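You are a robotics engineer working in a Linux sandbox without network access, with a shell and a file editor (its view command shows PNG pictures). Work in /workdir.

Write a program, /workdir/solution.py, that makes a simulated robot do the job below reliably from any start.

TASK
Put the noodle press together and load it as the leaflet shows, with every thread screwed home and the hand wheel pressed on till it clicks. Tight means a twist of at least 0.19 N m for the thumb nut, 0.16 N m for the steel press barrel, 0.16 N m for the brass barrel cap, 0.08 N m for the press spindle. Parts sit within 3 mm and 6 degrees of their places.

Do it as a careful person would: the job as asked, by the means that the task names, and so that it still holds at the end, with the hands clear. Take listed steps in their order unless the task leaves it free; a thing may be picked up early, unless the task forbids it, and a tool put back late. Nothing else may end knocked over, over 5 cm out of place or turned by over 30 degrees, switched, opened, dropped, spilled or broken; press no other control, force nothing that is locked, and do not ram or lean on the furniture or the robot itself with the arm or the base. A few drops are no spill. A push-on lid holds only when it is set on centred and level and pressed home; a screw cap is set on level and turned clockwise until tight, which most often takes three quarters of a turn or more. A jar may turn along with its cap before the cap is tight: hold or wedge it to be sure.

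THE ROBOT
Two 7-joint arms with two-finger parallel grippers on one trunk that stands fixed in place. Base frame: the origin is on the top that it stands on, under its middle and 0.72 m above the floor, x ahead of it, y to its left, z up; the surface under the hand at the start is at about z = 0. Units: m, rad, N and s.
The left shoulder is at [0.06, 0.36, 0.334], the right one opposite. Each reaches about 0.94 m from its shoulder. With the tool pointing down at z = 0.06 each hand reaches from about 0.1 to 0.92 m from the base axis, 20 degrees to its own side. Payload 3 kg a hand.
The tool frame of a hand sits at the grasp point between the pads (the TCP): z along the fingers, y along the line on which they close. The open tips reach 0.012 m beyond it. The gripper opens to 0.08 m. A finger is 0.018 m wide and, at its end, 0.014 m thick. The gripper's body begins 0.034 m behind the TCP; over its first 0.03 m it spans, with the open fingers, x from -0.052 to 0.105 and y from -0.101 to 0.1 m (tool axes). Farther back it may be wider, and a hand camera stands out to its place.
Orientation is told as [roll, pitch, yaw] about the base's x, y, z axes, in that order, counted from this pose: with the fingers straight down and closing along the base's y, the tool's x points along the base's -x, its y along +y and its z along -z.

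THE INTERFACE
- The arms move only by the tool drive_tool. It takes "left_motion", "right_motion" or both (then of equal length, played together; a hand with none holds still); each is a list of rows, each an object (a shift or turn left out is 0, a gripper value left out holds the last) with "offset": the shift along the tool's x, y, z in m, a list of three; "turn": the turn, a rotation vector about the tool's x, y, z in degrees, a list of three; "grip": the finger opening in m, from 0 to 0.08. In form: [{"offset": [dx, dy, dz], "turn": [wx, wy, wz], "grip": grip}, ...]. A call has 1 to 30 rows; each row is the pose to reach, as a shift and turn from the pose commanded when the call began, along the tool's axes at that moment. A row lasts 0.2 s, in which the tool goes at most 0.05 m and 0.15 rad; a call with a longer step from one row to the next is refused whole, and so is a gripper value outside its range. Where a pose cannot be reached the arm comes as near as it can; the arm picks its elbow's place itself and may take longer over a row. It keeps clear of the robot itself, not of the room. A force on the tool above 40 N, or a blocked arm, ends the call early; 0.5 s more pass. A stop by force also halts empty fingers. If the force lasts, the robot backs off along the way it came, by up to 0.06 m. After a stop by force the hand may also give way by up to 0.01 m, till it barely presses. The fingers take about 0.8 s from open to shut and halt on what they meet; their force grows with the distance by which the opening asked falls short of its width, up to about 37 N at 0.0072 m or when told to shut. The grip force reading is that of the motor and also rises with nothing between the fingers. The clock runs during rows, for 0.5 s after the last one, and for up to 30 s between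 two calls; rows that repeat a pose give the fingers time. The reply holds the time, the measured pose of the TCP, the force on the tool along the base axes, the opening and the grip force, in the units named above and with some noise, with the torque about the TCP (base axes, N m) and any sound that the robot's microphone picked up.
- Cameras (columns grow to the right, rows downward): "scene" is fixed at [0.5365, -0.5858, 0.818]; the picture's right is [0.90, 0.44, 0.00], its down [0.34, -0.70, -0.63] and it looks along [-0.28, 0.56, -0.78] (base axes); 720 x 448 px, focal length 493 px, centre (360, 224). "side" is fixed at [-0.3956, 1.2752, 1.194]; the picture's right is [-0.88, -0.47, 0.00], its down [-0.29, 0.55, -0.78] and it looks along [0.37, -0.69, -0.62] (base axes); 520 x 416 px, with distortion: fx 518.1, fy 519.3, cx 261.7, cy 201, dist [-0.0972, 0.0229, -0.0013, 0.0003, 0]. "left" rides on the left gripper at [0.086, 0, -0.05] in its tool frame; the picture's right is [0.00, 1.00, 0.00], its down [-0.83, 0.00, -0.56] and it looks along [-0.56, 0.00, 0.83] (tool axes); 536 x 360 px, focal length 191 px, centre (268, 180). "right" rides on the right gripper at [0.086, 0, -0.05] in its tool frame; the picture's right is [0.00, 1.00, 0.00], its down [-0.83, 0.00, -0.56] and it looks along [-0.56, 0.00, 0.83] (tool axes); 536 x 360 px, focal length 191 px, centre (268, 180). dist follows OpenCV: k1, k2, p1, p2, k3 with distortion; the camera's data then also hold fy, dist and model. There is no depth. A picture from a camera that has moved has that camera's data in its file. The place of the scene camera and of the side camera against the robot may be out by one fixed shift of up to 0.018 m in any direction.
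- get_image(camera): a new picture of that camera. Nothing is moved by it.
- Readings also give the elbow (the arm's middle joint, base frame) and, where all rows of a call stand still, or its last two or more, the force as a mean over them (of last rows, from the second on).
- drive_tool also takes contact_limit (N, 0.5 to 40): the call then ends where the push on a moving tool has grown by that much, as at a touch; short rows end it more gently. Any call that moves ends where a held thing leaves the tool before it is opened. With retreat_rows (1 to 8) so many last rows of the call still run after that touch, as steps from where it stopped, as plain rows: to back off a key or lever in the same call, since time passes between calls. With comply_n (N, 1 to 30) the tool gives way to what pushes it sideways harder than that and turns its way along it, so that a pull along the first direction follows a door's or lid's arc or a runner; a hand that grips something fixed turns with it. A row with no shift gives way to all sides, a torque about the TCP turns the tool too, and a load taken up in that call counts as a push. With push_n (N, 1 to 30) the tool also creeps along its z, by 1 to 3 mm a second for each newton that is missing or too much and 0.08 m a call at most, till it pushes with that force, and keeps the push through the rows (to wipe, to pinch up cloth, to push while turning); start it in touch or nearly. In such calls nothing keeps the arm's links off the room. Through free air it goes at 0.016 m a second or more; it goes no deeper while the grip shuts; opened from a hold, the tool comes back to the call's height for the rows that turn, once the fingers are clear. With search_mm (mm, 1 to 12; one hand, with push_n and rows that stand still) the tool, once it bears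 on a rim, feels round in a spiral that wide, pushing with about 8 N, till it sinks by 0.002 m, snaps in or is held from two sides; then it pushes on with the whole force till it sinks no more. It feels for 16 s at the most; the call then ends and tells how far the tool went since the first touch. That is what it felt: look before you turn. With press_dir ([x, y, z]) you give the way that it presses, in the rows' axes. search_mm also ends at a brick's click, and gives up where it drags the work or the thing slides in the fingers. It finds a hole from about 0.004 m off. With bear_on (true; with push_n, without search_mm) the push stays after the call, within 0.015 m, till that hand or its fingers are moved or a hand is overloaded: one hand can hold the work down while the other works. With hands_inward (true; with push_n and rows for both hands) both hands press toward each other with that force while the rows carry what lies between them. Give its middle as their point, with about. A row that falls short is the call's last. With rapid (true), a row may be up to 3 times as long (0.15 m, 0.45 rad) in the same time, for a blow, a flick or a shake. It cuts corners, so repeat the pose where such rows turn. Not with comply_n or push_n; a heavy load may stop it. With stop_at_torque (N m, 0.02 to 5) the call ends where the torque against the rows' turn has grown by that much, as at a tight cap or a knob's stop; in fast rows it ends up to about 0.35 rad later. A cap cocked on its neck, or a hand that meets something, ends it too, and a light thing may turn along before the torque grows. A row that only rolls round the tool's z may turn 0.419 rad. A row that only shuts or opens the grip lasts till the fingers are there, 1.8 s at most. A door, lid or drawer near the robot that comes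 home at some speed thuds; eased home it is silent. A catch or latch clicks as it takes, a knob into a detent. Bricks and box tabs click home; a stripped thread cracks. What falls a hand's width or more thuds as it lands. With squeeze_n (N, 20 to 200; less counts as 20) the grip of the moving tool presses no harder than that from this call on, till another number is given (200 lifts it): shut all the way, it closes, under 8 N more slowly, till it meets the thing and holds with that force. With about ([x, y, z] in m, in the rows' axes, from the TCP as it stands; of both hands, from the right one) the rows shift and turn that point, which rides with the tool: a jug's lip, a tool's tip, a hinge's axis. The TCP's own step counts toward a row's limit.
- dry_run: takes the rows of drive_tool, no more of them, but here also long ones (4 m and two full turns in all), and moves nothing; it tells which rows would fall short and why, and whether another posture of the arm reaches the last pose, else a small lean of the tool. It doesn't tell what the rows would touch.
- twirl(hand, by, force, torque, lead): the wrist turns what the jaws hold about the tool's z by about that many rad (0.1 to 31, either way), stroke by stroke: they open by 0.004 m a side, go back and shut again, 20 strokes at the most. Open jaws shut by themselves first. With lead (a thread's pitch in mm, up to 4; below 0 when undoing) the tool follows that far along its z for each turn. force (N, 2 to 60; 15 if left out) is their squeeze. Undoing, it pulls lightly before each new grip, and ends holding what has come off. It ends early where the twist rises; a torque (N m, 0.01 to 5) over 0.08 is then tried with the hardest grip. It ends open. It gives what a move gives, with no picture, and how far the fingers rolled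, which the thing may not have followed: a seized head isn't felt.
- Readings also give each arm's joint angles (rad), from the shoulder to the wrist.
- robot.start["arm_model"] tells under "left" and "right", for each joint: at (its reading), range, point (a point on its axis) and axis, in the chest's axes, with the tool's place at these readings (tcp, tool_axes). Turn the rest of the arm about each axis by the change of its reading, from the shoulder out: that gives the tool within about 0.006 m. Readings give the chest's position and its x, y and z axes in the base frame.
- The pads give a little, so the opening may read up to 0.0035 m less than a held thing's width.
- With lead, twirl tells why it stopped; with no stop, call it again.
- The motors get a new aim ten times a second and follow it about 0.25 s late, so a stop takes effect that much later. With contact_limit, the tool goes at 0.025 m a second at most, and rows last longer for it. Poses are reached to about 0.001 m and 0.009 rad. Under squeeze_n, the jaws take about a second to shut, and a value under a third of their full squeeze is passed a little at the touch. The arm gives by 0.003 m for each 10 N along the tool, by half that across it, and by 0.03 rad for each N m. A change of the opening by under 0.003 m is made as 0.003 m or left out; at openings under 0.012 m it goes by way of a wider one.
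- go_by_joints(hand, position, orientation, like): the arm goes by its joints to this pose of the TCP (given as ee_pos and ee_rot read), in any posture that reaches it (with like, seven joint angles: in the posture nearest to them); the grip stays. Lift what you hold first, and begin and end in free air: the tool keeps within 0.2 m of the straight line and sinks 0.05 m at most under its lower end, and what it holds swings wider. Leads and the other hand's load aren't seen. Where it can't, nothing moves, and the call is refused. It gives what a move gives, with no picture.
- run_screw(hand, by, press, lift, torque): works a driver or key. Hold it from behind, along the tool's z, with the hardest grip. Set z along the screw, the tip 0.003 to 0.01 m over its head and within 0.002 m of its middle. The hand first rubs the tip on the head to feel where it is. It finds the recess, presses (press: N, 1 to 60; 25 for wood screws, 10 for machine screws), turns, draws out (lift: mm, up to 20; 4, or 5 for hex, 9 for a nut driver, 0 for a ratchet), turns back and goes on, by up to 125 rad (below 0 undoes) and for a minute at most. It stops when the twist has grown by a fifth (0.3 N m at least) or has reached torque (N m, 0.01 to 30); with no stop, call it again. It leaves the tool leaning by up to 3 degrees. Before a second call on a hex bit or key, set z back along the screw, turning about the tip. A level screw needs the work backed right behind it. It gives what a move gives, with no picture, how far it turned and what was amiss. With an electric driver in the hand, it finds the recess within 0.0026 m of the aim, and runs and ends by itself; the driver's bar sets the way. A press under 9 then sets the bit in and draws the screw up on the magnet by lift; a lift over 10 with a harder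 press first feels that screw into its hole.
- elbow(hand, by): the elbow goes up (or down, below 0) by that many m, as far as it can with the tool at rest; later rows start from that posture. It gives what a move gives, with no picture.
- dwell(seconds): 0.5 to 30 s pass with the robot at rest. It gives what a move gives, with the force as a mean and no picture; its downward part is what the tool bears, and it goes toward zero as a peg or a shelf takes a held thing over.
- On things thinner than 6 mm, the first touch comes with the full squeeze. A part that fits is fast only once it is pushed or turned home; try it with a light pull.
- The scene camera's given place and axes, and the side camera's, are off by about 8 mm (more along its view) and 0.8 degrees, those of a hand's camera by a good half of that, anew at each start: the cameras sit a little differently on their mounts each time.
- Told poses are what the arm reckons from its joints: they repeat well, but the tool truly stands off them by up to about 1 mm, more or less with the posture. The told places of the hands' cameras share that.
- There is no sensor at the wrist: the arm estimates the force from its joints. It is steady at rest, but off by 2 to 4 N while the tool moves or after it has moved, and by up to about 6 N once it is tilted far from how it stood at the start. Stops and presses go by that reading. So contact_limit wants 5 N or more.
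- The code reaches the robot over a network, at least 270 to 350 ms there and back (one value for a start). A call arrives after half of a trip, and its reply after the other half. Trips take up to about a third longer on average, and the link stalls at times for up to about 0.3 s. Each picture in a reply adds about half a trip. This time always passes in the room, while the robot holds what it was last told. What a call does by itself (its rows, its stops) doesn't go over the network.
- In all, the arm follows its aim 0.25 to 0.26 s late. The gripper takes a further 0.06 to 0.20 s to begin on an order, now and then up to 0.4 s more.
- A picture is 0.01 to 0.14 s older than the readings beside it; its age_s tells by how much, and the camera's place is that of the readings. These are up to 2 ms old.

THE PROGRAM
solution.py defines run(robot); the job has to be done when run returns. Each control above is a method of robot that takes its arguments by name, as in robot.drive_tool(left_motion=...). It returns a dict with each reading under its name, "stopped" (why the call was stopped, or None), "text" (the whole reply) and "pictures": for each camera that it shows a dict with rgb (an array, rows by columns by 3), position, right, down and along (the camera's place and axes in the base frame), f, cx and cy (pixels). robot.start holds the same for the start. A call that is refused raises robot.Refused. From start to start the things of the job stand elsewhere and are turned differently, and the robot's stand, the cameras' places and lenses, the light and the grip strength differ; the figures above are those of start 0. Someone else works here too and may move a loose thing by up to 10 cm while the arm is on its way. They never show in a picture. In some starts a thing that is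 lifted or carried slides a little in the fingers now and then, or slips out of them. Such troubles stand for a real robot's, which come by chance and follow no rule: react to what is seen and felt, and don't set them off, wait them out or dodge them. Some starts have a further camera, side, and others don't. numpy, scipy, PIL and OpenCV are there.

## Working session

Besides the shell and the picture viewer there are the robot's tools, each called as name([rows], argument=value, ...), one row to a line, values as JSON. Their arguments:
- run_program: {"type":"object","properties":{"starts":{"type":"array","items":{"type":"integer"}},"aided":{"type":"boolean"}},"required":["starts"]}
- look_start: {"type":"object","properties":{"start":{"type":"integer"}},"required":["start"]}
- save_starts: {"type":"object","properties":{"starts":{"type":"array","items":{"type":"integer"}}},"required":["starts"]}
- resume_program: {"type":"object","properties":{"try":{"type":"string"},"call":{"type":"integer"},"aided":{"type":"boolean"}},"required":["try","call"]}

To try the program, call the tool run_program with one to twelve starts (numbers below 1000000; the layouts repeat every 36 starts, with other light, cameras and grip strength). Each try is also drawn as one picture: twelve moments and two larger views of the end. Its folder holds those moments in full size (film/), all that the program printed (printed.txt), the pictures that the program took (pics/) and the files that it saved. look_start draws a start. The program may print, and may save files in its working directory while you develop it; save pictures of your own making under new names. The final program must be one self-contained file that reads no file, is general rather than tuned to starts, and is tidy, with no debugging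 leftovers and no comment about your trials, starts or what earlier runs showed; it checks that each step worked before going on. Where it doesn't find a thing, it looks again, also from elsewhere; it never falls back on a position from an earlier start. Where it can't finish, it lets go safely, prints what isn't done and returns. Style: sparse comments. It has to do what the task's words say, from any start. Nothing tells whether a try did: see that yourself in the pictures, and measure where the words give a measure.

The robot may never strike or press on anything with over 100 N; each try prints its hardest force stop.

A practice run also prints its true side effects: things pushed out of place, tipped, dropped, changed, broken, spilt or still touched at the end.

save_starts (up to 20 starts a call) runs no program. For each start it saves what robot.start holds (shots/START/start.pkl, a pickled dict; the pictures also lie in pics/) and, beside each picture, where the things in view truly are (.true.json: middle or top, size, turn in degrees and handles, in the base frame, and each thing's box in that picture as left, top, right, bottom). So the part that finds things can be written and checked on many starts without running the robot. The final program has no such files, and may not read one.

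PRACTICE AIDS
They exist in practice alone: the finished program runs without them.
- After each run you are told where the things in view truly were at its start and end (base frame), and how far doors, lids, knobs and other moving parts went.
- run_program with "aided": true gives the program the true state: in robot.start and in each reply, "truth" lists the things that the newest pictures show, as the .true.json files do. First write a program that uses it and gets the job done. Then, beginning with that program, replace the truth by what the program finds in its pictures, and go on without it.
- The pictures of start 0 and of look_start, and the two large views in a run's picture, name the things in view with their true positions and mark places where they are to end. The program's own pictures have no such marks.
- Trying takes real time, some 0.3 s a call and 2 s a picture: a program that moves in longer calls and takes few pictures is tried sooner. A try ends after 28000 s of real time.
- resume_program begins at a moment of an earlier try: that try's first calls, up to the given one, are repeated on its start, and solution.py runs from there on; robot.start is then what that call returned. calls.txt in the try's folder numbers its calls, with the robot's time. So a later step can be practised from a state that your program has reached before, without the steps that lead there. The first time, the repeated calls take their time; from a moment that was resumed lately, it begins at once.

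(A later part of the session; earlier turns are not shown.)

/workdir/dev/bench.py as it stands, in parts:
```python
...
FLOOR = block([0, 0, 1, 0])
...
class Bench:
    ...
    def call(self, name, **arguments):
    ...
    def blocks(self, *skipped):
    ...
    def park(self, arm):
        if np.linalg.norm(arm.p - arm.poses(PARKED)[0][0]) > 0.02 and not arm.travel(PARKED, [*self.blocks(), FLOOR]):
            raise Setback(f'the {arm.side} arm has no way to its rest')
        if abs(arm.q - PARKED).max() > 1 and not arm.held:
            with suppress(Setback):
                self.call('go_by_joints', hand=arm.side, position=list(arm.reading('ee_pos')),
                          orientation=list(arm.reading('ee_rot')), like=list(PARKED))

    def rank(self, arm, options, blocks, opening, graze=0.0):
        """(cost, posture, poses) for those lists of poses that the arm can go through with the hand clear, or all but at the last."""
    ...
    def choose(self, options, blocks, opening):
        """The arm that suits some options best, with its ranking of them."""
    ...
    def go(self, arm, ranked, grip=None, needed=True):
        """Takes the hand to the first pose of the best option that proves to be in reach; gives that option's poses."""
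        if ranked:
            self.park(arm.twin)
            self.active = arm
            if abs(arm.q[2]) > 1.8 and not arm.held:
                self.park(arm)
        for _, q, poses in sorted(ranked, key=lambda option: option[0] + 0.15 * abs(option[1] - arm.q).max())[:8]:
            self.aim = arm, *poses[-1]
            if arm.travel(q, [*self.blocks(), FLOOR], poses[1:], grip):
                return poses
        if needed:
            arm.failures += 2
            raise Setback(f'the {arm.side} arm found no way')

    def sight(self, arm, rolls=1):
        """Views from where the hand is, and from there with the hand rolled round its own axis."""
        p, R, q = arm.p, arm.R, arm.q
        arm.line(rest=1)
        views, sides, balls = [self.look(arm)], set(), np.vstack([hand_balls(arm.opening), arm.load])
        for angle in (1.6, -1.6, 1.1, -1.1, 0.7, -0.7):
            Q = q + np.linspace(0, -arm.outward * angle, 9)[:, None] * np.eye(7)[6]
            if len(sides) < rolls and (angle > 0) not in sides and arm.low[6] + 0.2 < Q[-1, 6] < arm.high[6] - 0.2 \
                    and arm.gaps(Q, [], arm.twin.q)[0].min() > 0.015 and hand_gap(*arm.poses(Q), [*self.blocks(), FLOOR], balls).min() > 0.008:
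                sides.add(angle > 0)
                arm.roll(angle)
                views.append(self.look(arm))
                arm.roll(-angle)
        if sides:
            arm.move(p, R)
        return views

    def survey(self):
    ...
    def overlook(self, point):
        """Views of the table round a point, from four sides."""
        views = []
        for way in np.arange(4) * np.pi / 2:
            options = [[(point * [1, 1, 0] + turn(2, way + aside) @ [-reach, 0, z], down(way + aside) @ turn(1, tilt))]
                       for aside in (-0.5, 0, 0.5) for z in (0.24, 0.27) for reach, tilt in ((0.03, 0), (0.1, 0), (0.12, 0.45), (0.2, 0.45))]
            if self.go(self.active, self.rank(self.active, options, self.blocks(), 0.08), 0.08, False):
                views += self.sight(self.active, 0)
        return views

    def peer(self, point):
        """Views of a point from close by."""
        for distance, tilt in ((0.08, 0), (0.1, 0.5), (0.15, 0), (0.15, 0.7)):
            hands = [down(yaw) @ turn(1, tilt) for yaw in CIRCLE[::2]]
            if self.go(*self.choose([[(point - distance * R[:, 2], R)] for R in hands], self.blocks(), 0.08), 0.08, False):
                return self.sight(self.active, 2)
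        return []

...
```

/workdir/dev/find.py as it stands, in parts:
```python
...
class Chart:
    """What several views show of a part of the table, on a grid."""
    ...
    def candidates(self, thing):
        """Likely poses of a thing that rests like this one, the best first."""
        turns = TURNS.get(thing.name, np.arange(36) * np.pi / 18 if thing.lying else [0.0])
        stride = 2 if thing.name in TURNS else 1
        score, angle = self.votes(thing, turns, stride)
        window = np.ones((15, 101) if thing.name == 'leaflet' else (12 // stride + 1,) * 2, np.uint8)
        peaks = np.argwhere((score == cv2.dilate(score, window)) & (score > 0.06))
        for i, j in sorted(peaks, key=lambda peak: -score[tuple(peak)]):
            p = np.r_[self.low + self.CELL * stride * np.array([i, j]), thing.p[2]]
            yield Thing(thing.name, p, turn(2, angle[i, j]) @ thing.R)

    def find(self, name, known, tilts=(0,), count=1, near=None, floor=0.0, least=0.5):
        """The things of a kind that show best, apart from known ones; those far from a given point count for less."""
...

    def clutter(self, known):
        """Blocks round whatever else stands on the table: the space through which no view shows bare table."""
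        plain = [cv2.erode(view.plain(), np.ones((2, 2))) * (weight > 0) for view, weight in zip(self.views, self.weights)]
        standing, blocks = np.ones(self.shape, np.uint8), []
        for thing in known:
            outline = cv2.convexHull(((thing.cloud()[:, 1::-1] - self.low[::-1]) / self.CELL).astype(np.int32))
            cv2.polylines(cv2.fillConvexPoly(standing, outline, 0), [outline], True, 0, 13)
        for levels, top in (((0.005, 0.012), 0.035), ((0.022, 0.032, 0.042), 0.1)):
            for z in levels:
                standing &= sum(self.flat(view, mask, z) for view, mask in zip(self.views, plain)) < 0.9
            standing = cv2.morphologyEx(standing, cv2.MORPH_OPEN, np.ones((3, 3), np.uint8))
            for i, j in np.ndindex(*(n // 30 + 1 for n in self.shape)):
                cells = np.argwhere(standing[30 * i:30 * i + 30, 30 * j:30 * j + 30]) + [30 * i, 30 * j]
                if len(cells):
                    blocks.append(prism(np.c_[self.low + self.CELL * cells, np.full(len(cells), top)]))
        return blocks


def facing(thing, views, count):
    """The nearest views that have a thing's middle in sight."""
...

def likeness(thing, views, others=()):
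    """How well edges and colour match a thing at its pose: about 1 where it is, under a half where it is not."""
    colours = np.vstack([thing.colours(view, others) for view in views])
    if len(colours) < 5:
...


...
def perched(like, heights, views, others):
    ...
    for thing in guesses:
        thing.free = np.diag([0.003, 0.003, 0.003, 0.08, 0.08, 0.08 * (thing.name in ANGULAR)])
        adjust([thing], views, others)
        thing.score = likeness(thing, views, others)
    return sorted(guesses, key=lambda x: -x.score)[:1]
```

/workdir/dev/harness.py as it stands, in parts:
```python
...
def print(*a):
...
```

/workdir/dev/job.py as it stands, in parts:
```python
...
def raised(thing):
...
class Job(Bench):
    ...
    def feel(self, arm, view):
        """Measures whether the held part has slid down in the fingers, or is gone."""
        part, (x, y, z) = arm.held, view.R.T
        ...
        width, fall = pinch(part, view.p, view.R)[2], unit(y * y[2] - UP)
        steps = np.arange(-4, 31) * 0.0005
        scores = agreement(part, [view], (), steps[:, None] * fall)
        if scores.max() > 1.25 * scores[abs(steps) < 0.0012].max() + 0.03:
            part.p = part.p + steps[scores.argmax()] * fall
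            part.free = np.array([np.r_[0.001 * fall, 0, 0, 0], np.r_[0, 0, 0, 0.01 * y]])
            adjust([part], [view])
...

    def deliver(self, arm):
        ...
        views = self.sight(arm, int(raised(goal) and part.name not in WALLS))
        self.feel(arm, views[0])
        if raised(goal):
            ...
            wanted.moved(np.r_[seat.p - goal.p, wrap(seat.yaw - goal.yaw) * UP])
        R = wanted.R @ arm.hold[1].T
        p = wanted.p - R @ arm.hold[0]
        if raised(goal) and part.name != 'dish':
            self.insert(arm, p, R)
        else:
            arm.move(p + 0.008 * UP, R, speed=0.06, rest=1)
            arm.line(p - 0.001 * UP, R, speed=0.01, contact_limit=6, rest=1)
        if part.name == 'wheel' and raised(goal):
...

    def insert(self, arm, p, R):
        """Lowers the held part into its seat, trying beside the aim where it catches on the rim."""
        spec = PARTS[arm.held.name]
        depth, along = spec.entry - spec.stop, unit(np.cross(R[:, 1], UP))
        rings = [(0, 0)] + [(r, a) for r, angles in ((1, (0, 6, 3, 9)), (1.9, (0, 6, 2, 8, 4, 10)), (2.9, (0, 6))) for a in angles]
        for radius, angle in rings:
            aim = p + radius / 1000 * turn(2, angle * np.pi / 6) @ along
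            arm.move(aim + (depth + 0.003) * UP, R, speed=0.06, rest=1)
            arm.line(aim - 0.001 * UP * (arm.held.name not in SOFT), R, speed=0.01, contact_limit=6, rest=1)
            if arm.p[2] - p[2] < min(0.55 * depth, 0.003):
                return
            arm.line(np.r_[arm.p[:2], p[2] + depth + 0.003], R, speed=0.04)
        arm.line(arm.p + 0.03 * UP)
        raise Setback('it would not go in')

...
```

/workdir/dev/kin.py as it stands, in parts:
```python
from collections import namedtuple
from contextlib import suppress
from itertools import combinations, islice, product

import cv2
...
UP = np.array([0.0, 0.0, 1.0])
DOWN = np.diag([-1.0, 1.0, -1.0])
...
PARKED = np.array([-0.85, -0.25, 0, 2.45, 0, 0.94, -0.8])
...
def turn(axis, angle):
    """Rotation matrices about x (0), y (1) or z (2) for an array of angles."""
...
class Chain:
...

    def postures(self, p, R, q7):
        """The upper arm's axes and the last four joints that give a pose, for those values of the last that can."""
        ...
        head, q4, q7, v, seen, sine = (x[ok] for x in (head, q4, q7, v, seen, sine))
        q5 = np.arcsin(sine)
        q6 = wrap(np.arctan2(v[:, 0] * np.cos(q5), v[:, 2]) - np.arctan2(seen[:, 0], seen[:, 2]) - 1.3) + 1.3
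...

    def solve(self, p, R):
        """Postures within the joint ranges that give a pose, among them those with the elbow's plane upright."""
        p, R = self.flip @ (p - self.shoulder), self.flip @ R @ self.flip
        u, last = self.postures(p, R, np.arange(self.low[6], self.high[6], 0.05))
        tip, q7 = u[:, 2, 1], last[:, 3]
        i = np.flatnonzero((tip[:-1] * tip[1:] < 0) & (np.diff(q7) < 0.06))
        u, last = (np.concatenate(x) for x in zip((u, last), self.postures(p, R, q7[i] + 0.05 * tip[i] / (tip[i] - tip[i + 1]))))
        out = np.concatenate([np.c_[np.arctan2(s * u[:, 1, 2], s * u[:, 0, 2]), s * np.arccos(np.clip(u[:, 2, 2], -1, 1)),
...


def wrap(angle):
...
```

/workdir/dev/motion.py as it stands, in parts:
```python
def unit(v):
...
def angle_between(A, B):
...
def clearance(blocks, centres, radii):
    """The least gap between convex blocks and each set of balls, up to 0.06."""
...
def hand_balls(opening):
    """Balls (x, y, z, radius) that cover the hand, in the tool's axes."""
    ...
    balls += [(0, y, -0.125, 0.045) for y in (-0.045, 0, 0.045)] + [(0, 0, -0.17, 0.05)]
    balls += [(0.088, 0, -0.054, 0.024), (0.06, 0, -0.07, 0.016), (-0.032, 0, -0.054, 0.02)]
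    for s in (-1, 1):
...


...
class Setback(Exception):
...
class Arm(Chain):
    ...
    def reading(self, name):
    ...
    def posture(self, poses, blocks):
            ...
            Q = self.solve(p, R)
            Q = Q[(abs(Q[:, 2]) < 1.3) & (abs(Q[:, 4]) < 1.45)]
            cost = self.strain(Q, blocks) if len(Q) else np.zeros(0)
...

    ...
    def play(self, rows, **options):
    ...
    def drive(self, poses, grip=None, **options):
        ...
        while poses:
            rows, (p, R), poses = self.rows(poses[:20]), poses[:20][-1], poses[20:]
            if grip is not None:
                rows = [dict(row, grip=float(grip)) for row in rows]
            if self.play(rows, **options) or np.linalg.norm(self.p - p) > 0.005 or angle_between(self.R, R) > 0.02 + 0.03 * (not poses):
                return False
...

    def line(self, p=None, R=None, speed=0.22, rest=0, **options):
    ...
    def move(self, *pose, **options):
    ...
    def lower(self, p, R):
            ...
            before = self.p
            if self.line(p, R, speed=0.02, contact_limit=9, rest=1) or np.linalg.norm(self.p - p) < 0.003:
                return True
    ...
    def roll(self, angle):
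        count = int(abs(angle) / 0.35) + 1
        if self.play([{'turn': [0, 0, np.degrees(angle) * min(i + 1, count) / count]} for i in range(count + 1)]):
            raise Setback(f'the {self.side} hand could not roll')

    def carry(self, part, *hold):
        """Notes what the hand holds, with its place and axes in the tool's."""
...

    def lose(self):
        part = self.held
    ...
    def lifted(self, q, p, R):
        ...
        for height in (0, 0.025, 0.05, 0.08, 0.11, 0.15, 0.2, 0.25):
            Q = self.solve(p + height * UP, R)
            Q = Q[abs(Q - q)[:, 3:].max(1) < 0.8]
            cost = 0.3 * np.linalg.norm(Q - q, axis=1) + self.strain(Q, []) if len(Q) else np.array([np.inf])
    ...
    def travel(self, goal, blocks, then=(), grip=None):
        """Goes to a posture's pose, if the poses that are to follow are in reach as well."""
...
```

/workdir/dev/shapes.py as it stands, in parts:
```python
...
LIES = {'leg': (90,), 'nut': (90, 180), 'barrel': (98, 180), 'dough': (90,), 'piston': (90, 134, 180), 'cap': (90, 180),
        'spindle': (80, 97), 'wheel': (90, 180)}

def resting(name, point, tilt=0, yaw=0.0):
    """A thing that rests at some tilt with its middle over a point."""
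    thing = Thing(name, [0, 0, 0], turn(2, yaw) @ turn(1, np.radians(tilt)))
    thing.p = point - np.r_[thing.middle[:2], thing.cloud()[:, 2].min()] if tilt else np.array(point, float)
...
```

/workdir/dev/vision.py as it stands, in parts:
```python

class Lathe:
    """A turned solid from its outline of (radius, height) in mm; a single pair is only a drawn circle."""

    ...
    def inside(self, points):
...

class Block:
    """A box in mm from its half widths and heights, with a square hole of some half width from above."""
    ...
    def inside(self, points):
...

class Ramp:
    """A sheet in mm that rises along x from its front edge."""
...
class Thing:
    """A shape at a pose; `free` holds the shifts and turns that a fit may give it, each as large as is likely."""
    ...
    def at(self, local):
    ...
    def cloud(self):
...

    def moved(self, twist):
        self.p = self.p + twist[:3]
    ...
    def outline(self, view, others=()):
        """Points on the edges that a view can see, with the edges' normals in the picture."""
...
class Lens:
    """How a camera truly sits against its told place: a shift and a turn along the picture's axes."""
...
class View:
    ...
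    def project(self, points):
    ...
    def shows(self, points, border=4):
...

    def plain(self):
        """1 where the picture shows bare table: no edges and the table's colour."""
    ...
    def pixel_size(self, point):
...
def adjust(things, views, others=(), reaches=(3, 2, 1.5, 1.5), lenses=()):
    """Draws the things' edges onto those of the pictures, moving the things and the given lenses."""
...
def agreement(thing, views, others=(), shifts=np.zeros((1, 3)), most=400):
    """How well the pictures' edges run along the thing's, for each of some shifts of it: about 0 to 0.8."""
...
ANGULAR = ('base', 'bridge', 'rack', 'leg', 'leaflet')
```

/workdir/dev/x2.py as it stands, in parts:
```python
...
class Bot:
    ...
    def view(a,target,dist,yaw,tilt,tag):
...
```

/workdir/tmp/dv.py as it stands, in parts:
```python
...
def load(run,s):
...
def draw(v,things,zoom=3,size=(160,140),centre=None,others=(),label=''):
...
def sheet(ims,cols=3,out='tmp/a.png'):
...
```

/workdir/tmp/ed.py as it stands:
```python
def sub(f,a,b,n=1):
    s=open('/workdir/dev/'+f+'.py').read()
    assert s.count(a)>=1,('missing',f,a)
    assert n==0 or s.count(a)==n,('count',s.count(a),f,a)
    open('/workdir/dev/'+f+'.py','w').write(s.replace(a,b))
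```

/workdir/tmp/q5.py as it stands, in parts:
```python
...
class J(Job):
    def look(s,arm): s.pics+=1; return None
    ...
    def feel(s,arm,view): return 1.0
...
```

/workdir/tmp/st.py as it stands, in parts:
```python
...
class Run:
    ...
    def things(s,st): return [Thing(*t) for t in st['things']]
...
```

View /workdir/tmp/a.png

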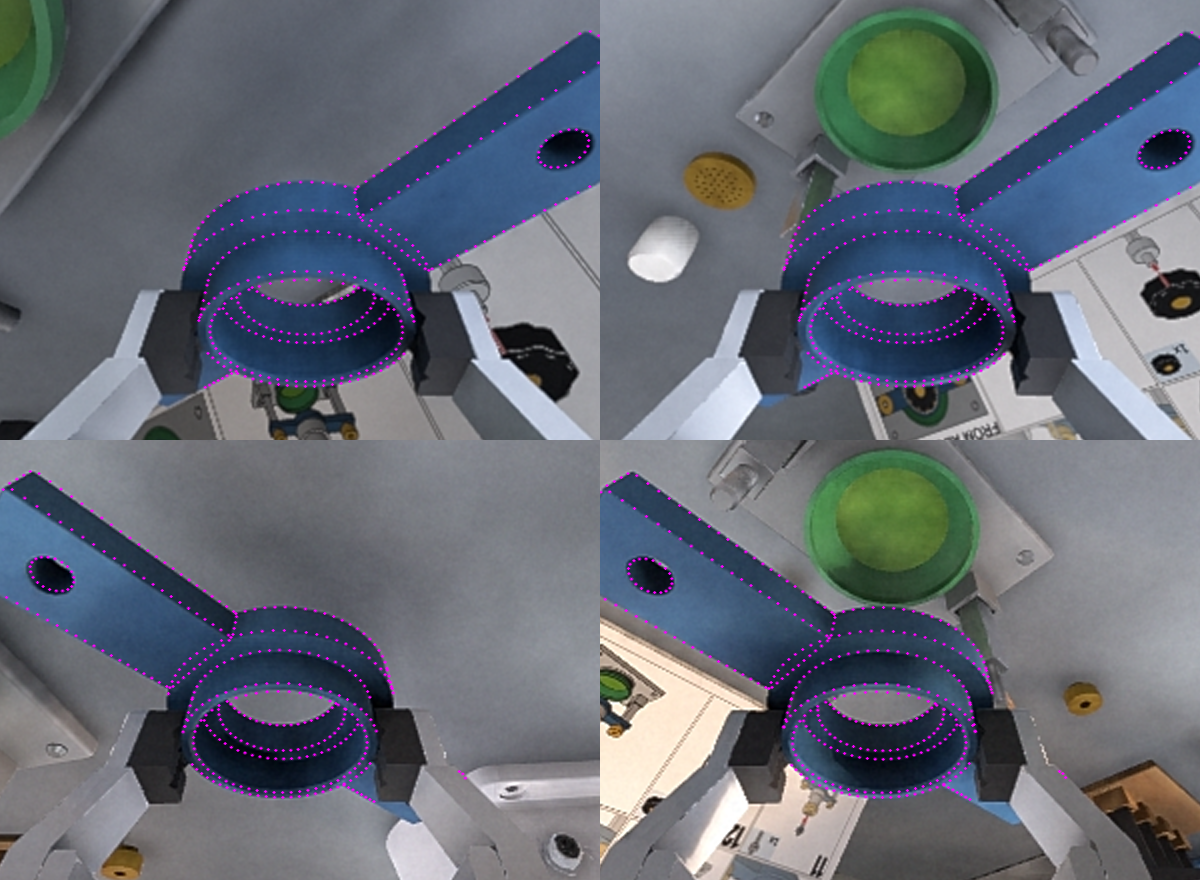

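```bash
cd /workdir && cat > tmp/c4.py <<'E'
exec(open('/workdir/tmp/st.py').read())
ims=[]
for s in range(36):
    if not os.path.exists(f'shots/{s}/start.pkl'): continue
    st=pickle.load(open(f'shots/{s}/start.pkl','rb'))
    for cam in ('scene','side'):
        if cam not in st['pictures']: continue
        pic=st['pictures'][cam]; v=View(pic,Lens())
        for h in ('left','right'):
            p=np.array(st[h+'_ee_pos']); R=Rotation.from_euler('xyz',st[h+'_ee_rot']).as_matrix()@DOWN
            c=p+R@[0,0,-0.07]
            if v.shows(c[None],60)[0]:
                d=unit(v.eye-c)@R
                ims.append((np.linalg.norm(v.eye-c),d,s,cam,h,v,c))
ims=[x for x in ims if x[1][0]<0.2 and x[1][2]>-0.75]
ims.sort(key=lambda x:x[0]/x[5].f)
out=[]
for dist,d,s,cam,h,v,c in ims[:6]:
    print(s,cam,h,round(dist,2),d)
    k=v.f/dist*0.3
    im=draw(v,[],400/k,(k,k),v.project(c)); out.append(cv2.resize(im,(400,400)))
sheet(out,3)
E
OMP_NUM_THREADS=1 python3 tmp/c4.py
```

```text
6 scene right 0.46 [-0.04 -0.81 -0.58]
23 scene right 0.62 [-0.02 -0.91 -0.42]
5 scene right 0.65 [-0.62 -0.59 -0.52]
33 scene right 0.72 [ 0.1  -0.91 -0.41]
35 scene right 0.72 [ 0.08 -0.91 -0.41]
18 scene right 0.79 [-0.14  0.75 -0.65]
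```

View /workdir/tmp/a.png

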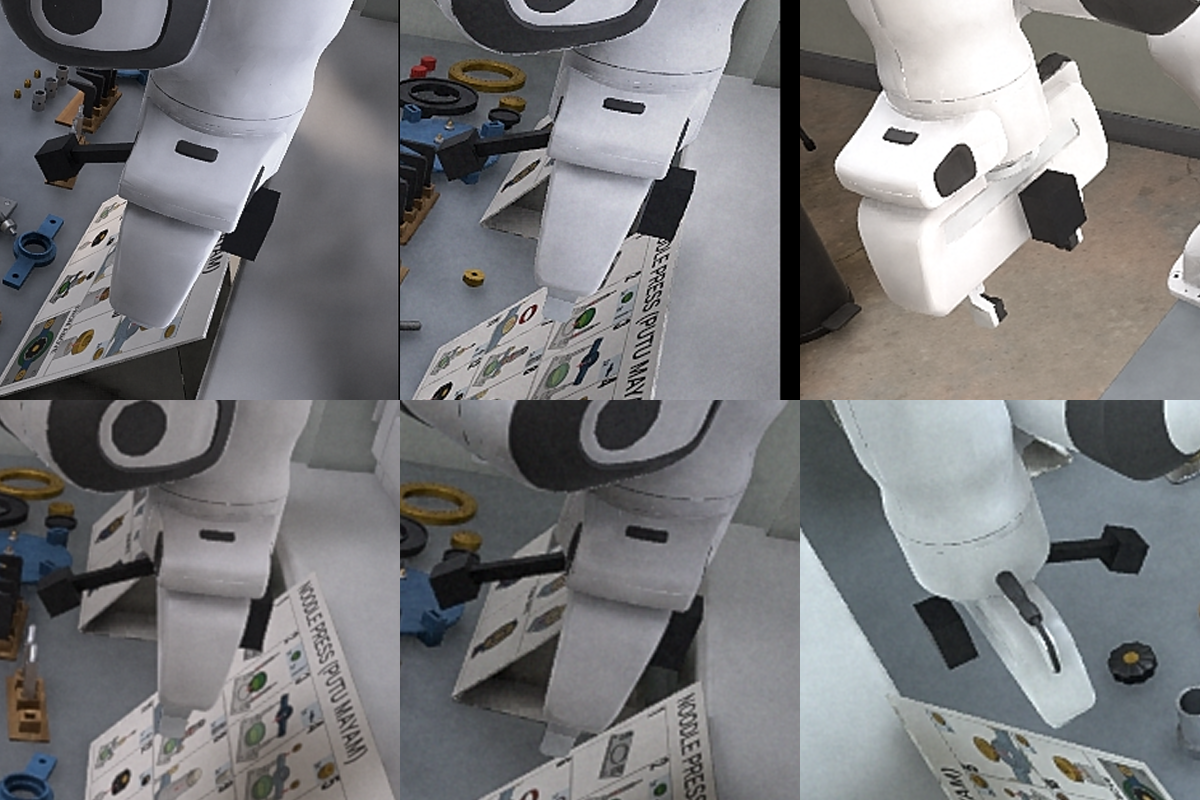

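```bash
cd /workdir && cp -r dev dev_old_027 && cat > tmp/e1.py <<'E'
exec(open('/workdir/tmp/ed.py').read())
# hand model
sub('kin', "balls += [(0.088, 0, -0.054, 0.024), (0.06, 0, -0.07, 0.016), (-0.032, 0, -0.054, 0.02)]",
 "balls += [(0.088, 0, -0.054, 0.024), (0.06, 0, -0.07, 0.016)]\n    balls += [(-0.04, y, z, 0.016) for y in (-0.011, 0.011) for z in (-0.056, -0.078)]")
# both wrist branches
sub('kin', "def postures(self, p, R, q7):", "def postures(self, p, R, q7, flipped):")
sub('kin', "q5 = np.arcsin(sine)", "q5 = wrap(np.pi - np.arcsin(sine)) if flipped else np.arcsin(sine)")
sub('kin', "def solve(self, p, R):", "def solve(self, p, R, flipped=False):")
sub('kin', "self.high[6], 0.05))", "self.high[6], 0.05), flipped)")
sub('kin', """        u, last = (np.concatenate(x) for x in zip((u, last), self.postures(p, R, q7[i] + 0.05 * tip[i] / (tip[i] - tip[i + 1]))))""",
"""        upright = self.postures(p, R, q7[i] + 0.05 * tip[i] / (tip[i] - tip[i + 1]), flipped)
        u, last = (np.concatenate(x) for x in zip((u, last), upright))""")
sub('motion', "            Q = self.solve(p + height * UP, R)\n", "            Q = np.vstack([self.solve(p + height * UP, R, flipped) for flipped in {False, abs(q[4]) > 1.3}])\n")
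sub('motion', "Q = Q[(abs(Q[:, 2]) < 1.3) & (abs(Q[:, 4]) < 1.45)]", "Q = Q[(abs(Q[:, 2]) < 1.3) & (abs(Q[:, 4]) < 1.45) & (Q[:, 0] + Q[:, 2] > -2.3)]")
# settle row
sub('motion', """            rows, (p, R), poses = self.rows(poses[:20]), poses[:20][-1], poses[20:]
""", """            (p, R), chunk, poses = poses[:20][-1], poses[:20], poses[20:]
            rows = self.rows(chunk + chunk[-1:])
""")
sub('motion', "np.linalg.norm(self.p - p) > 0.005 or angle_between(self.R, R) > 0.02 + 0.03 * (not poses):", "np.linalg.norm(self.p - p) > 0.007 or angle_between(self.R, R) > 0.03 + 0.02 * (not poses):")
for f in ('motion','bench','job'):
    s=open(f'/workdir/dev/{f}.py').read().replace('line(rest=1)','line()').replace(', rest=1','').replace('rest=3','rest=2'); open(f'/workdir/dev/{f}.py','w').write(s)
sub('motion', """        count = int(abs(angle) / 0.35) + 1
        if self.play([{'turn': [0, 0, np.degrees(angle) * min(i + 1, count) / count]} for i in range(count + 1)]):
            raise Setback(f'the {self.side} hand could not roll')
""", """        count = int(abs(angle) / 0.35) + 1
        return not self.play([{'turn': [0, 0, np.degrees(angle) * min(i + 1, count) / count]} for i in range(count + 1)])
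""")
sub('motion', """    def carry(self, part, *hold):""", """    def untwist(self, p, R):
        \"\"\"Goes by the joints to a pose high in free air, in a posture like that of rest.\"\"\"
        angles = Rotation.from_matrix(self.skew.T @ R @ DOWN).as_euler('xyz')
        self.bot.call('go_by_joints', hand=self.side, position=list(p - self.shift), orientation=list(angles), like=list(PARKED))

    def carry(self, part, *hold):""")
sub('bench', """        if np.linalg.norm(arm.p - arm.poses(PARKED)[0][0]) > 0.02 and not arm.travel(PARKED, [*self.blocks(), FLOOR]):
            raise Setback(f'the {arm.side} arm has no way to its rest')
        if abs(arm.q - PARKED).max() > 1 and not arm.held:
            with suppress(Setback):
                self.call('go_by_joints', hand=arm.side, position=list(arm.reading('ee_pos')),
                          orientation=list(arm.reading('ee_rot')), like=list(PARKED))
""", """        (p,), (R,) = arm.poses(PARKED)
        for attempt in range(4):
            if np.linalg.norm(arm.p - p) < 0.02 or arm.travel(PARKED, [*self.blocks(), FLOOR]):
                break
            if attempt == 0:
                arm.line(np.r_[arm.p[:2], 0.5], speed=0.12)
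            elif attempt == 1 and arm.p[2] > 0.38:
                arm.untwist(p + 0.2 * UP, R)
            else:
                raise Setback(f'the {arm.side} arm has no way to its rest')
        if abs(arm.q - PARKED).max() > 1 and not arm.held:
            with suppress(Setback):
                arm.untwist(p, R)
""")
sub('bench', "for attempt in range(4):", "for attempt in range(3):")
sub('bench', """        if ranked:
            self.park(arm.twin)
            self.active = arm
            if abs(arm.q[2]) > 1.8 and not arm.held:
                self.park(arm)
        for _, q, poses in sorted(ranked, key=lambda option: option[0] + 0.15 * abs(option[1] - arm.q).max())[:8]:
            self.aim = arm, *poses[-1]
            if arm.travel(q, [*self.blocks(), FLOOR], poses[1:], grip):
                return poses
""", """        for afresh in range(1 + needed) if ranked else ():
            self.park(arm.twin)
            self.active = arm
            if afresh or (abs(arm.q[2]) > 1.8 or abs(arm.q[4]) > 1.7) and not arm.held:
                self.park(arm)
            for _, q, poses in sorted(ranked, key=lambda option: option[0] + 0.15 * abs(option[1] - arm.q).max())[:8]:
                self.aim = arm, *poses[-1]
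                if arm.travel(q, [*self.blocks(), FLOOR], poses[1:], grip):
                    return poses
""")
sub('bench', """        \"\"\"Views from where the hand is, and from there with the hand rolled round its own axis.\"\"\"
        p, R, q = arm.p, arm.R, arm.q
        arm.line()
        views, sides, balls = [self.look(arm)], set(), np.vstack([hand_balls(arm.opening), arm.load])
""", """        \"\"\"Views with the hand rolled round its own axis, and a last one from where it is.\"\"\"
        p, R, q = arm.p, arm.R, arm.q
        views, sides, balls = [], set(), np.vstack([hand_balls(arm.opening), arm.load])
""")
sub('bench', """                arm.roll(angle)
                views.append(self.look(arm))
                arm.roll(-angle)
        if sides:
            arm.move(p, R)
        return views
""", """                if arm.roll(angle):
                    views.append(self.look(arm))
                    arm.roll(-angle)
                else:
                    arm.move(p, R)
        arm.move(p, R)
        return views + [self.look(arm)]
""")
sub('bench', """            if self.go(self.active, self.rank(self.active, options, self.blocks(), 0.08), 0.08, False):
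                views += self.sight(self.active, 0)
""", """            with suppress(Setback):
                if self.go(self.active, self.rank(self.active, options, self.blocks(), 0.08), 0.08, False):
                    views += self.sight(self.active, 0)
""")
sub('bench', """            if self.go(*self.choose([[(point - distance * R[:, 2], R)] for R in hands], self.blocks(), 0.08), 0.08, False):
                return self.sight(self.active, 2)
""", """            with suppress(Setback):
                if self.go(*self.choose([[(point - distance * R[:, 2], R)] for R in hands], self.blocks(), 0.08), 0.08, False):
                    return self.sight(self.active, 2)
""")
# feel and insert
sub('job', """        steps = np.arange(-4, 31) * 0.0005
        scores = agreement(part, [view], (), steps[:, None] * fall)
        if scores.max() > 1.25 * scores[abs(steps) < 0.0012].max() + 0.03:
            part.p = part.p + steps[scores.argmax()] * fall
            part.free""", """        steps, best = np.arange(-4, 31) * 0.0005, None
        bar = 1.25 * agreement(part, [view], (), steps[2:7, None] * fall).max() + 0.03
        for tip, twist in product(np.arange(-6, 7) * 0.04, np.arange(-4, 5) * 0.015 if part.name == 'bridge' else (0,)):
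            change = Rotation.from_rotvec(tip * y + twist * z).as_matrix()
            guess = Thing(part.name, view.p + change @ (part.p - view.p), change @ part.R)
            scores = agreement(guess, [view], (), steps[:, None] * fall) * (0.85 if tip else 1)
            if scores.max() > bar:
                bar, best = scores.max(), (guess.p + steps[scores.argmax()] * fall, guess.R)
        if best:
            part.p, part.R = best
            part.free""")
sub('job', "whether the held part has slid down in the fingers, or is gone", "whether the held part has slid or turned in the fingers, or is gone")
sub('job', "self.feel(arm, views[0])", "self.feel(arm, views[-1])")
sub('job', """        R = wanted.R @ arm.hold[1].T
        p = wanted.p - R @ arm.hold[0]
        if raised(goal) and part.name != 'dish':
            self.insert(arm, p, R)
        else:
""", """        if raised(goal) and part.name != 'dish':
            self.insert(arm, wanted)
        else:
            p, R = arm.bringing(wanted)
""")
sub('motion', "    def lose(self):", """    def bringing(self, goal):
        \"\"\"The pose of the tool that has the held part at a goal.\"\"\"
        R = goal.R @ self.hold[1].T
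        return goal.p - R @ self.hold[0], R

    def lose(self):""")
sub('job', """    def insert(self, arm, p, R):""", """    def insert(self, arm, goal):""")
sub('job', """        depth, along = spec.entry - spec.stop, unit(np.cross(R[:, 1], UP))
        rings = [(0, 0)] + [(r, a) for r, angles in ((1, (0, 6, 3, 9)), (1.9, (0, 6, 2, 8, 4, 10)), (2.9, (0, 6))) for a in angles]
        for radius, angle in rings:
            aim = p + radius / 1000 * turn(2, angle * np.pi / 6) @ along
""", """        depth, along = spec.entry - spec.stop, unit(np.cross(arm.R[:, 1], UP))
        rings = (0, (0, 0)), (1, (0, 6, 3, 9)), (1.9, (0, 6, 2, 8, 4, 10)), (2.9, (0, 6))
        for radius, angle in [(r, a) for r, angles in rings for a in angles]:
            p, R = arm.bringing(goal)
            if angle_between(R, arm.R) > 0.15:
                break
            aim = p + radius / 1000 * turn(2, angle * np.pi / 6) @ along
""")
sub('job', """            if arm.p[2] - p[2] < min(0.55 * depth, 0.003):
                return
            arm.line(np.r_[arm.p[:2], p[2] + depth + 0.003], R, speed=0.04)
""", """            if arm.p[2] - p[2] < np.clip(0.003, 0.33 * depth, 0.55 * depth):
                return
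            arm.line(np.r_[arm.p[:2], max(p[2] + depth, arm.p[2]) + 0.003], R, speed=0.04)
            self.feel(arm, self.look(arm))
""")
E
python3 tmp/e1.py && grep -n "rest=\|rest=0" dev/{motion,bench,job}.py; cat tmp/v2.py | head -30
```

```text
exec(open('/workdir/tmp/st.py').read())
def get(run,n,name):
    r=Run(run); st=[s for s in r.S if any(v[0]==n for v in s['views'])][-1]
    v=[x for x in r.views(st) if x.n==n][0]; T=r.things(st)
    c=[x for x in T if x.name==name]; t=c[0] if c else None; tr=r.true(st,name,t.middle if t else v.eye)
    return v,t,tr,T
def panel(name,picks,sh=None,zoom=4,size=(125,100),fit=True):
    ims=[]
    for run,n in picks:
        v,t,tr,T=get(run,n,name)
        t=Thing(name,np.r_[tr['centre'][:2],tr['foot_top_z'][0]],t.R if t and name in ANGULAR else np.eye(3),shape=sh)
        oth=[x for x in T if x.name!=name and np.linalg.norm(x.middle-t.middle)<0.15]
        t.free=np.diag([0.002,0.002,0.0005,0,0,0])[:3]
        p0=t.p.copy()
        if fit: adjust([t],[v],oth)
        print(run,n,(t.p-p0)*1000,'agree %.2f like %.2f'%(agreement(t,[v],oth)[0],likeness(t,[v],oth)),tr['tilt'])
        ims.append(draw(v,[t],zoom,size,v.project(t.middle),others=oth,label=str(n)))
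    sheet(ims,3)Traceback (most recent call last):
  File "/workdir/tmp/e1.py", line 3, in <module>
    sub('kin', "balls += [(0.088, 0, -0.054, 0.024), (0.06, 0, -0.07, 0.016), (-0.032, 0, -0.054, 0.02)]",
    ~~~^^^^^^^^^^^^^^^^^^^^^^^^^^^^^^^^^^^^^^^^^^^^^^^^^^^^^^^^^^^^^^^^^^^^^^^^^^^^^^^^^^^^^^^^^^^^^^^^^^^
     "balls += [(0.088, 0, -0.054, 0.024), (0.06, 0, -0.07, 0.016)]\n    balls += [(-0.04, y, z, 0.016) for y in (-0.011, 0.011) for z in (-0.056, -0.078)]")
     ^^^^^^^^^^^^^^^^^^^^^^^^^^^^^^^^^^^^^^^^^^^^^^^^^^^^^^^^^^^^^^^^^^^^^^^^^^^^^^^^^^^^^^^^^^^^^^^^^^^^^^^^^^^^^^^^^^^^^^^^^^^^^^^^^^^^^^^^^^^^^^^^^^^^^^^^
  File "<string>", line 3, in sub
AssertionError: ('missing', 'kin', 'balls += [(0.088, 0, -0.054, 0.024), (0.06, 0, -0.07, 0.016), (-0.032, 0, -0.054, 0.02)]')
```

```bash
cd /workdir && sed -i "s/^sub('kin', \"balls += /sub('motion', \"balls += /" tmp/e1.py && python3 tmp/e1.py && grep -n "rest=" dev/{motion,bench,job}.py; python3 - <<'E'
import pickle,glob
for f in sorted(glob.glob('/workdir/runs/02[4-7]_*/states.pkl')):
    S=pickle.load(open(f,'rb'))
    x=[(s['tag'][5:],s['n'],len(s['views'])) for s in S if s['tag'].startswith('seek')]
    if x: print(f.split('/')[3],x)
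E
```

```text
dev/motion.py:194:    def line(self, p=None, R=None, speed=0.22, rest=0, **options):
dev/job.py:339:        arm.move(p + 0.025 * UP, R, grip=spec.width + PLAY, rest=2)
024_start0 [('nut', 322, 4), ('nut', 330, 2), ('die', 519, 3), ('die', 531, 3)]
024_start1 [('dough', 661, 4), ('dough', 669, 2), ('dough', 678, 2)]
024_start21 [('leg', 230, 4), ('leg', 241, 3), ('bridge', 307, 4), ('bridge', 318, 3), ('ring', 623, 4), ('ring', 632, 2), ('ring', 656, 4), ('ring', 668, 3)]
024_start26 [('dough', 605, 4), ('dough', 616, 3), ('dough', 737, 4), ('dough', 749, 3), ('dough', 760, 3)]
024_start30 [('die', 492, 4), ('die', 503, 3), ('ring', 582, 4), ('ring', 587, 1)]
024_start4 [('ring', 560, 4), ('ring', 568, 2)]
025_start13 [('bridge', 261, 4), ('bridge', 269, 2), ('bridge', 298, 4), ('bridge', 306, 2), ('nut', 490, 4), ('nut', 498, 2), ('die', 608, 4), ('die', 616, 2), ('die', 644, 4), ('die', 652, 2), ('dough', 813, 4), ('dough', 825, 3), ('dough', 876, 4), ('dough', 888, 3)]
025_start2 [('dough', 641, 4), ('dough', 652, 3)]
025_start27 [('ring', 503, 4), ('ring', 514, 3)]
025_start3 [('dish', 155, 4), ('dish', 166, 3), ('dough', 694, 4), ('dough', 705, 3)]
025_start34 [('dough', 775, 4), ('dough', 898, 1), ('dough', 911, 3), ('dough', 953, 4), ('dough', 962, 2), ('dough', 987, 2), ('dough', 996, 2), ('dough', 1021, 2), ('dough', 1030, 2)]
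025_start6 [('bridge', 302, 4), ('bridge', 313, 3), ('die', 574, 4), ('die', 587, 3), ('barrel', 704, 4), ('barrel', 720, 3)]
027_start42 [('spindle', 163, 4), ('spindle', 179, 3), ('spindle', 188, 2), ('spindle', 214, 4), ('spindle', 222, 2), ('spindle', 966, 4), ('spindle', 974, 2), ('wheel', 1123, 4), ('wheel', 1132, 2)]
027_start43 [('ring', 609, 4), ('ring', 620, 3), ('barrel', 692, 4), ('barrel', 703, 3)]
027_start47 [('bridge', 293, 4), ('bridge', 304, 3)]
027_start52 [('dish', 214, 2), ('dish', 252, 3), ('dish', 261, 2)]
027_start58 [('spindle', 771, 2), ('spindle', 777, 1)]
027_start63 [('bridge', 301, 4), ('bridge', 309, 2), ('dough', 682, 4), ('dough', 693, 3), ('dough', 746, 4), ('dough', 813, 0), ('dough', 830, 3)]
027_start67 [('die', 513, 4), ('die', 524, 3)]
027_start70 [('cap', 784, 4), ('cap', 796, 3)]
```

```bash
cd /workdir && cat > tmp/e2.py <<'E'
exec(open('/workdir/tmp/ed.py').read())
sub('kin', "from contextlib import suppress\n", "from contextlib import suppress\nfrom copy import copy\n")
sub('vision', """    def moved(self, twist):""", """    def contains(self, points):
        points = (points - self.p) @ self.R
        return np.any([((points > solid.low) & (points < solid.high)).all(1) & solid.inside(points) for solid in self.shape], 0)

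    def overlap(self, others):
        \"\"\"The share of the thing's bulk that lies in others or in the table.\"\"\"
        bulk = self.at(np.vstack([solid.bulk for solid in self.shape]))
        return np.mean(np.any([bulk[:, 2] < 0] + [other.contains(bulk) for other in others], 0))

    def moved(self, twist):""")
sub('vision', """class Lathe:
""", """class Solid:
    @cached_property
    def bulk(self):
        points = np.random.default_rng(0).uniform(self.low, self.high, (600, 3))
        return points[self.inside(points)]


class Lathe(Solid):
""")
sub('vision', "class Block:", "class Block(Solid):")
sub('vision', "class Ramp:", "class Ramp(Solid):")
sub('kin', "from itertools", "from functools import cached_property\nfrom itertools")
sub('vision', """    def plain(self):""", """    def without(self, things):
        \"\"\"The view with the edges of some known things wiped from it.\"\"\"
        view, known = copy(self), np.zeros_like(self.grain)
        for thing in things:
            points, normals = thing.outline(self)
            for pixel, (nx, ny), size in zip(self.project(points), normals, 0.0015 / self.pixel_size(points)):
                ends = [np.round(pixel + s * size * np.array([-ny, nx])).astype(int) for s in (-1, 1)]
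                cv2.line(known, *ends, (nx * nx - ny * ny, 2 * nx * ny), int(np.clip(2 * size, 3, 7)))
        view.grain = self.grain - known * (self.grain * known).sum(2, keepdims=True).clip(0)
        return view

    def plain(self):""")
sub('find', "np.arange(36) * np.pi / 18 if thing.lying else [0.0])", "np.linspace(0, 2 * np.pi, int(1 + 36 * np.sin(thing.tilt) ** 0.5), endpoint=False))")
sub('find', """    def clutter(self, known):""", """    def askew(self, name, known):
        \"\"\"The poses that show best of a part that lies at any tilt on or against known things.\"\"\"
        rough = []
        for tilt, floor in product(range(0, STEEPEST.get(name, 180) + 1, 18), (0, 0.008, 0.016, 0.024)):
            fresh = ((x, nearby(x, known)) for x in islice(self.candidates(resting(name, floor * UP, tilt)), 40))
            for thing, others in islice(((x, others) for x, others in fresh if propped(x, others, 0.008)), 8):
                views = facing(thing, self.views, 4)
                if views and thing.overlap(others) < 0.3:
                    rough.append((likeness(thing, views, others), thing, views, others))
        for _, thing, views, others in sorted(rough, key=lambda x: -x[0])[:30]:
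            settle(thing, views, others)
            thing.score *= 0.9 * propped(thing, others, 0.003)
            yield thing

    def clutter(self, known):""")
sub('find', """def likeness(thing""", """def nearby(thing, things):
    return [x for x in things if x is not thing and np.linalg.norm(x.middle - thing.middle) < 0.15 + 0.2 * (x.name == 'leaflet')]


def propped(thing, others, gap):
    return bool(others) and clearance([b for other in others for b in other.blocks()], thing.cloud(), 0) < gap


def settle(thing, views, others):
    \"\"\"Fits a thing that is free to shift and tip, and scores it.\"\"\"
    thing.free = np.diag([0.003, 0.003, 0.003, 0.1, 0.1, 0.1])
    adjust([thing], views, others, (4, 3, 2, 1.5, 1.5))
    thing.score = likeness(thing, views, others) * min(1.1 - 2 * thing.overlap(others), 1)


def likeness(thing""")
sub('find', """        thing.free = np.diag([0.003, 0.003, 0.003, 0.08, 0.08, 0.08 * (thing.name in ANGULAR)])
        adjust([thing], views, others)
        thing.score = likeness(thing, views, others)
""", """        settle(thing, views, others)
""")
sub('shapes', """

def resting(""", """# The greatest tilt at which a part is looked for: it is the same both ways up, or does not turn over.
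STEEPEST = {'die': 90, 'ring': 90, 'dough': 90, 'dish': 36, 'bridge': 36}


def resting(""")
E
python3 tmp/e2.py; cat > tmp/h1.py <<'E'
exec(open('/workdir/tmp/st.py').read())
import time
np.set_printoptions(precision=0,suppress=True,linewidth=200)
def show(ts,true): return ' '.join('%.2f/%dmm/%d°(%.2f)'%(t.score,np.linalg.norm(t.middle-true)*1000,np.degrees(t.tilt),t.overlap(nearby(t,known))) for t in ts)
for run,ns in eval(sys.argv[1]):
    r=Run(run)
    for st in r.S:
        if st['tag'].startswith('seek') and (not ns or st['n'] in ns) and st['views']:
            name=st['tag'][5:]; views=r.views(st); known=r.things(st)
            c=np.mean([v.p for v in views],0); tr=r.true(st,name,c)
            if tr is None: print(run,st['n'],name,'no truth'); continue
            true=np.array(tr['centre']); half=0.22 if len(views)>3 or c[2]>0.2 else 0.12
            low,high=(true-half*0.7,true+half*1.3) if half>0.2 else (c-0.15,c+0.15)
            print(run,st['n'],name,len(views),'views; true',true*1000,'tilt',tr['tilt'],'hand at',c*1000)
            tilts=(0,*LIES.get(name,()))
            t0=time.time(); f=Chart(views,low,high).find(name,known,tilts,3,None,0,0.3); print('   old  ',show(f,true),'%.0fs'%(time.time()-t0))
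            t0=time.time(); views=[v.without(known) for v in views]; ch=Chart(views,low,high)
            f=ch.find(name,known,tilts,3,None,0,0.3); print('   wiped',show(f,true),'%.0fs'%(time.time()-t0))
            t0=time.time(); f=sorted(ch.askew(name,known),key=lambda x:-x.score)[:4]; print('   askew',show(f,true),'%.0fs'%(time.time()-t0),flush=True)
E
(OMP_NUM_THREADS=1 python3 tmp/h1.py "[('027_start42',(163,179,188,214,222,966,974))]" > tmp/o1.txt 2>&1 &  OMP_NUM_THREADS=1 python3 tmp/h1.py "[('027_start58',()),('025_start6',(704,720)),('024_start30',(582,587)),('024_start21',(623,632,656,668))]" > tmp/o2.txt 2>&1; wait); cat tmp/o1.txt tmp/o2.txt
```

```text
027_start42 163 spindle 4 views; true [368.  42.  18.] tilt 64 hand at [319.  27. 262.]
   old   0.48/127mm/97°(0.05) 0.34/118mm/80°(0.15) 0.33/166mm/97°(0.40) 4s
   wiped  2s
   askew 0.81/0mm/60°(0.00) 0.79/0mm/61°(0.00) 0.77/0mm/62°(0.00) 0.48/22mm/164°(0.02) 7s
027_start42 179 spindle 3 views; true [368.  42.  18.] tilt 64 hand at [126. 132.  94.]
   old   0.72/133mm/97°(0.23) 0.46/154mm/97°(0.12) 0.41/165mm/80°(0.00) 4s
   wiped 0.39/302mm/97°(0.01) 0.35/134mm/97°(0.24) 0.32/390mm/97°(0.00) 2s
   askew 0.42/114mm/162°(0.20) 0.39/296mm/122°(0.00) 0.29/237mm/18°(0.01) 0.29/236mm/15°(0.00) 5s
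027_start42 188 spindle 2 views; true [368.  42.  18.] tilt 64 hand at [114. -12.  94.]
   old   0.73/143mm/0°(0.13) 0.63/149mm/0°(0.12) 0.63/160mm/97°(0.09) 3s
   wiped 0.61/173mm/97°(0.25) 0.54/146mm/0°(0.12) 0.43/392mm/80°(0.00) 3s
   askew 0.62/167mm/88°(0.03) 0.45/151mm/176°(0.04) 0.44/153mm/124°(0.10) 0.43/172mm/17°(0.06) 5s
027_start42 214 spindle 4 views; true [368.  42.  18.] tilt 64 hand at [229.  16. 262.]
   old   0.47/231mm/97°(0.01) 0.44/123mm/97°(0.00) 0.43/12mm/80°(0.17) 4s
   wiped 0.36/6mm/97°(0.10) 2s
   askew 0.69/2mm/64°(0.00) 0.66/2mm/65°(0.00) 0.65/2mm/67°(0.00) 0.54/4mm/79°(0.00) 9s
027_start42 222 spindle 2 views; true [368.  42.  18.] tilt 64 hand at [245.  72. 100.]
   old   0.92/12mm/80°(0.14) 0.66/119mm/97°(0.00) 0.52/128mm/0°(0.12) 2s
   wiped 0.74/10mm/80°(0.13) 0.39/16mm/80°(0.00) 0.32/130mm/97°(0.17) 2s
   askew 0.74/3mm/71°(0.00) 0.45/181mm/19°(0.00) 0.36/179mm/144°(0.00) 0.34/96mm/161°(0.13) 5s
027_start42 966 spindle 4 views; true [359.  40.  11.] tilt 80 hand at [334. 153. 270.]
   old   0.96/0mm/80°(0.00) 0.51/114mm/97°(0.31) 0.45/152mm/97°(0.39) 5s
   wiped 0.96/0mm/80°(0.00) 0.30/32mm/0°(0.00) 3s
   askew 0.46/148mm/52°(0.02) 0.42/165mm/161°(0.04) 0.40/163mm/161°(0.01) 0.33/151mm/51°(0.08) 10s
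027_start42 974 spindle 2 views; true [359.  40.  11.] tilt 80 hand at [360.  40.  90.]
   old   1.31/1mm/80°(0.00) 0.69/103mm/97°(0.15) 0.54/32mm/80°(0.00) 4s
   wiped 1.29/1mm/80°(0.00) 0.42/23mm/97°(0.00) 0.39/38mm/97°(0.00) 4s
   askew 0.60/144mm/160°(0.16) 0.57/138mm/164°(0.01) 0.51/147mm/144°(0.08) 0.50/134mm/110°(0.13) 6s
027_start58 771 spindle 2 views; true [ 68. 141.  11.] tilt 80 hand at [161.  80. 270.]
   old   1.12/0mm/80°(0.00) 0.69/138mm/0°(0.00) 0.63/262mm/0°(0.00) 2s
   wiped 1.12/0mm/80°(0.00) 0.69/138mm/0°(0.00) 0.69/248mm/97°(0.06) 3s
   askew 0.62/246mm/105°(0.05) 0.57/228mm/145°(0.01) 0.57/245mm/107°(0.00) 0.57/237mm/70°(0.02) 9s
027_start58 777 spindle 1 views; true [ 68. 141.  11.] tilt 80 hand at [385.  35. 112.]
   old   1.10/293mm/97°(0.26) 0.91/291mm/97°(0.13) 0.76/225mm/97°(0.12) 1s
   wiped 0.59/303mm/97°(0.18) 0.48/309mm/97°(0.06) 0.45/306mm/97°(0.13) 1s
   askew 0.87/296mm/16°(0.01) 0.69/303mm/77°(0.02) 0.68/302mm/36°(0.04) 0.66/310mm/16°(0.00) 6s
025_start6 704 barrel 4 views; true [ 499. -372.   27.] tilt 98 hand at [ 400. -256.  270.]
   old   0.80/1mm/98°(0.00) 0.37/51mm/98°(0.00) 3s
   wiped 0.80/1mm/98°(0.00) 3s
   askew 0.39/260mm/126°(0.08) 0.34/188mm/122°(0.01) 0.27/210mm/16°(0.01) 0.25/83mm/75°(0.00) 8s
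025_start6 720 barrel 3 views; true [ 499. -372.   27.] tilt 98 hand at [ 500. -373.  106.]
   old   1.23/1mm/98°(0.00) 2s
   wiped 1.23/1mm/98°(0.00) 2s
   askew 0.45/118mm/108°(0.04) 0.32/126mm/142°(0.13) 0.31/119mm/89°(0.11) 0.30/122mm/145°(0.21) 5s
024_start30 582 ring 4 views; true [258. -52.  12.] tilt 156 hand at [352.  -8. 255.]
   old   0.38/8mm/0°(0.41) 0s
   wiped 0.35/8mm/0°(0.41) 0s
   askew 0.71/0mm/15°(0.01) 0.71/1mm/22°(0.00) 0.68/0mm/22°(0.00) 0.68/2mm/10°(0.04) 6s
024_start30 587 ring 1 views; true [258. -52.  12.] tilt 156 hand at [260. -54.  84.]
   old    0s
   wiped  0s
   askew 0.71/5mm/18°(0.04) 0.65/9mm/20°(0.00) 0.62/18mm/18°(0.00) 0.55/28mm/18°(0.00) 3s
024_start21 623 ring 4 views; true [237.  -3.   4.] tilt 0 hand at [337.   0. 263.]
   old   0.52/1mm/0°(0.00) 0s
   wiped 0.50/1mm/0°(0.00) 0s
   askew 0.10/271mm/56°(0.00) 0.09/129mm/67°(0.03) 0.09/132mm/68°(0.00) 0.08/284mm/54°(0.00) 7s
024_start21 632 ring 2 views; true [237.  -3.   4.] tilt 0 hand at [236.  -2.  84.]
   old   0.42/1mm/0°(0.00) 0s
   wiped 0.38/1mm/0°(0.00) 0s
   askew 0.12/65mm/87°(0.05) 0.12/25mm/0°(0.00) 0.11/32mm/17°(0.03) 0.11/40mm/73°(0.00) 4s
024_start21 656 ring 4 views; true [237.  -3.   4.] tilt 0 hand at [251.  13. 270.]
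   old   0.53/1mm/0°(0.00) 1s
   wiped 0.53/1mm/0°(0.00) 0s
   askew 0.18/18mm/60°(0.00) 0.18/16mm/55°(0.01) 0.18/15mm/53°(0.01) 0.14/269mm/52°(0.00) 9s
024_start21 668 ring 3 views; true [237.  -3.   4.] tilt 0 hand at [236.  -2.  84.]
   old   0.38/1mm/0°(0.00) 0s
   wiped 0.36/1mm/0°(0.00) 0s
   askew 0.18/10mm/3°(0.00) 0.09/21mm/17°(0.00) 0.09/72mm/90°(0.00) 0.08/55mm/71°(0.00) 6s
```

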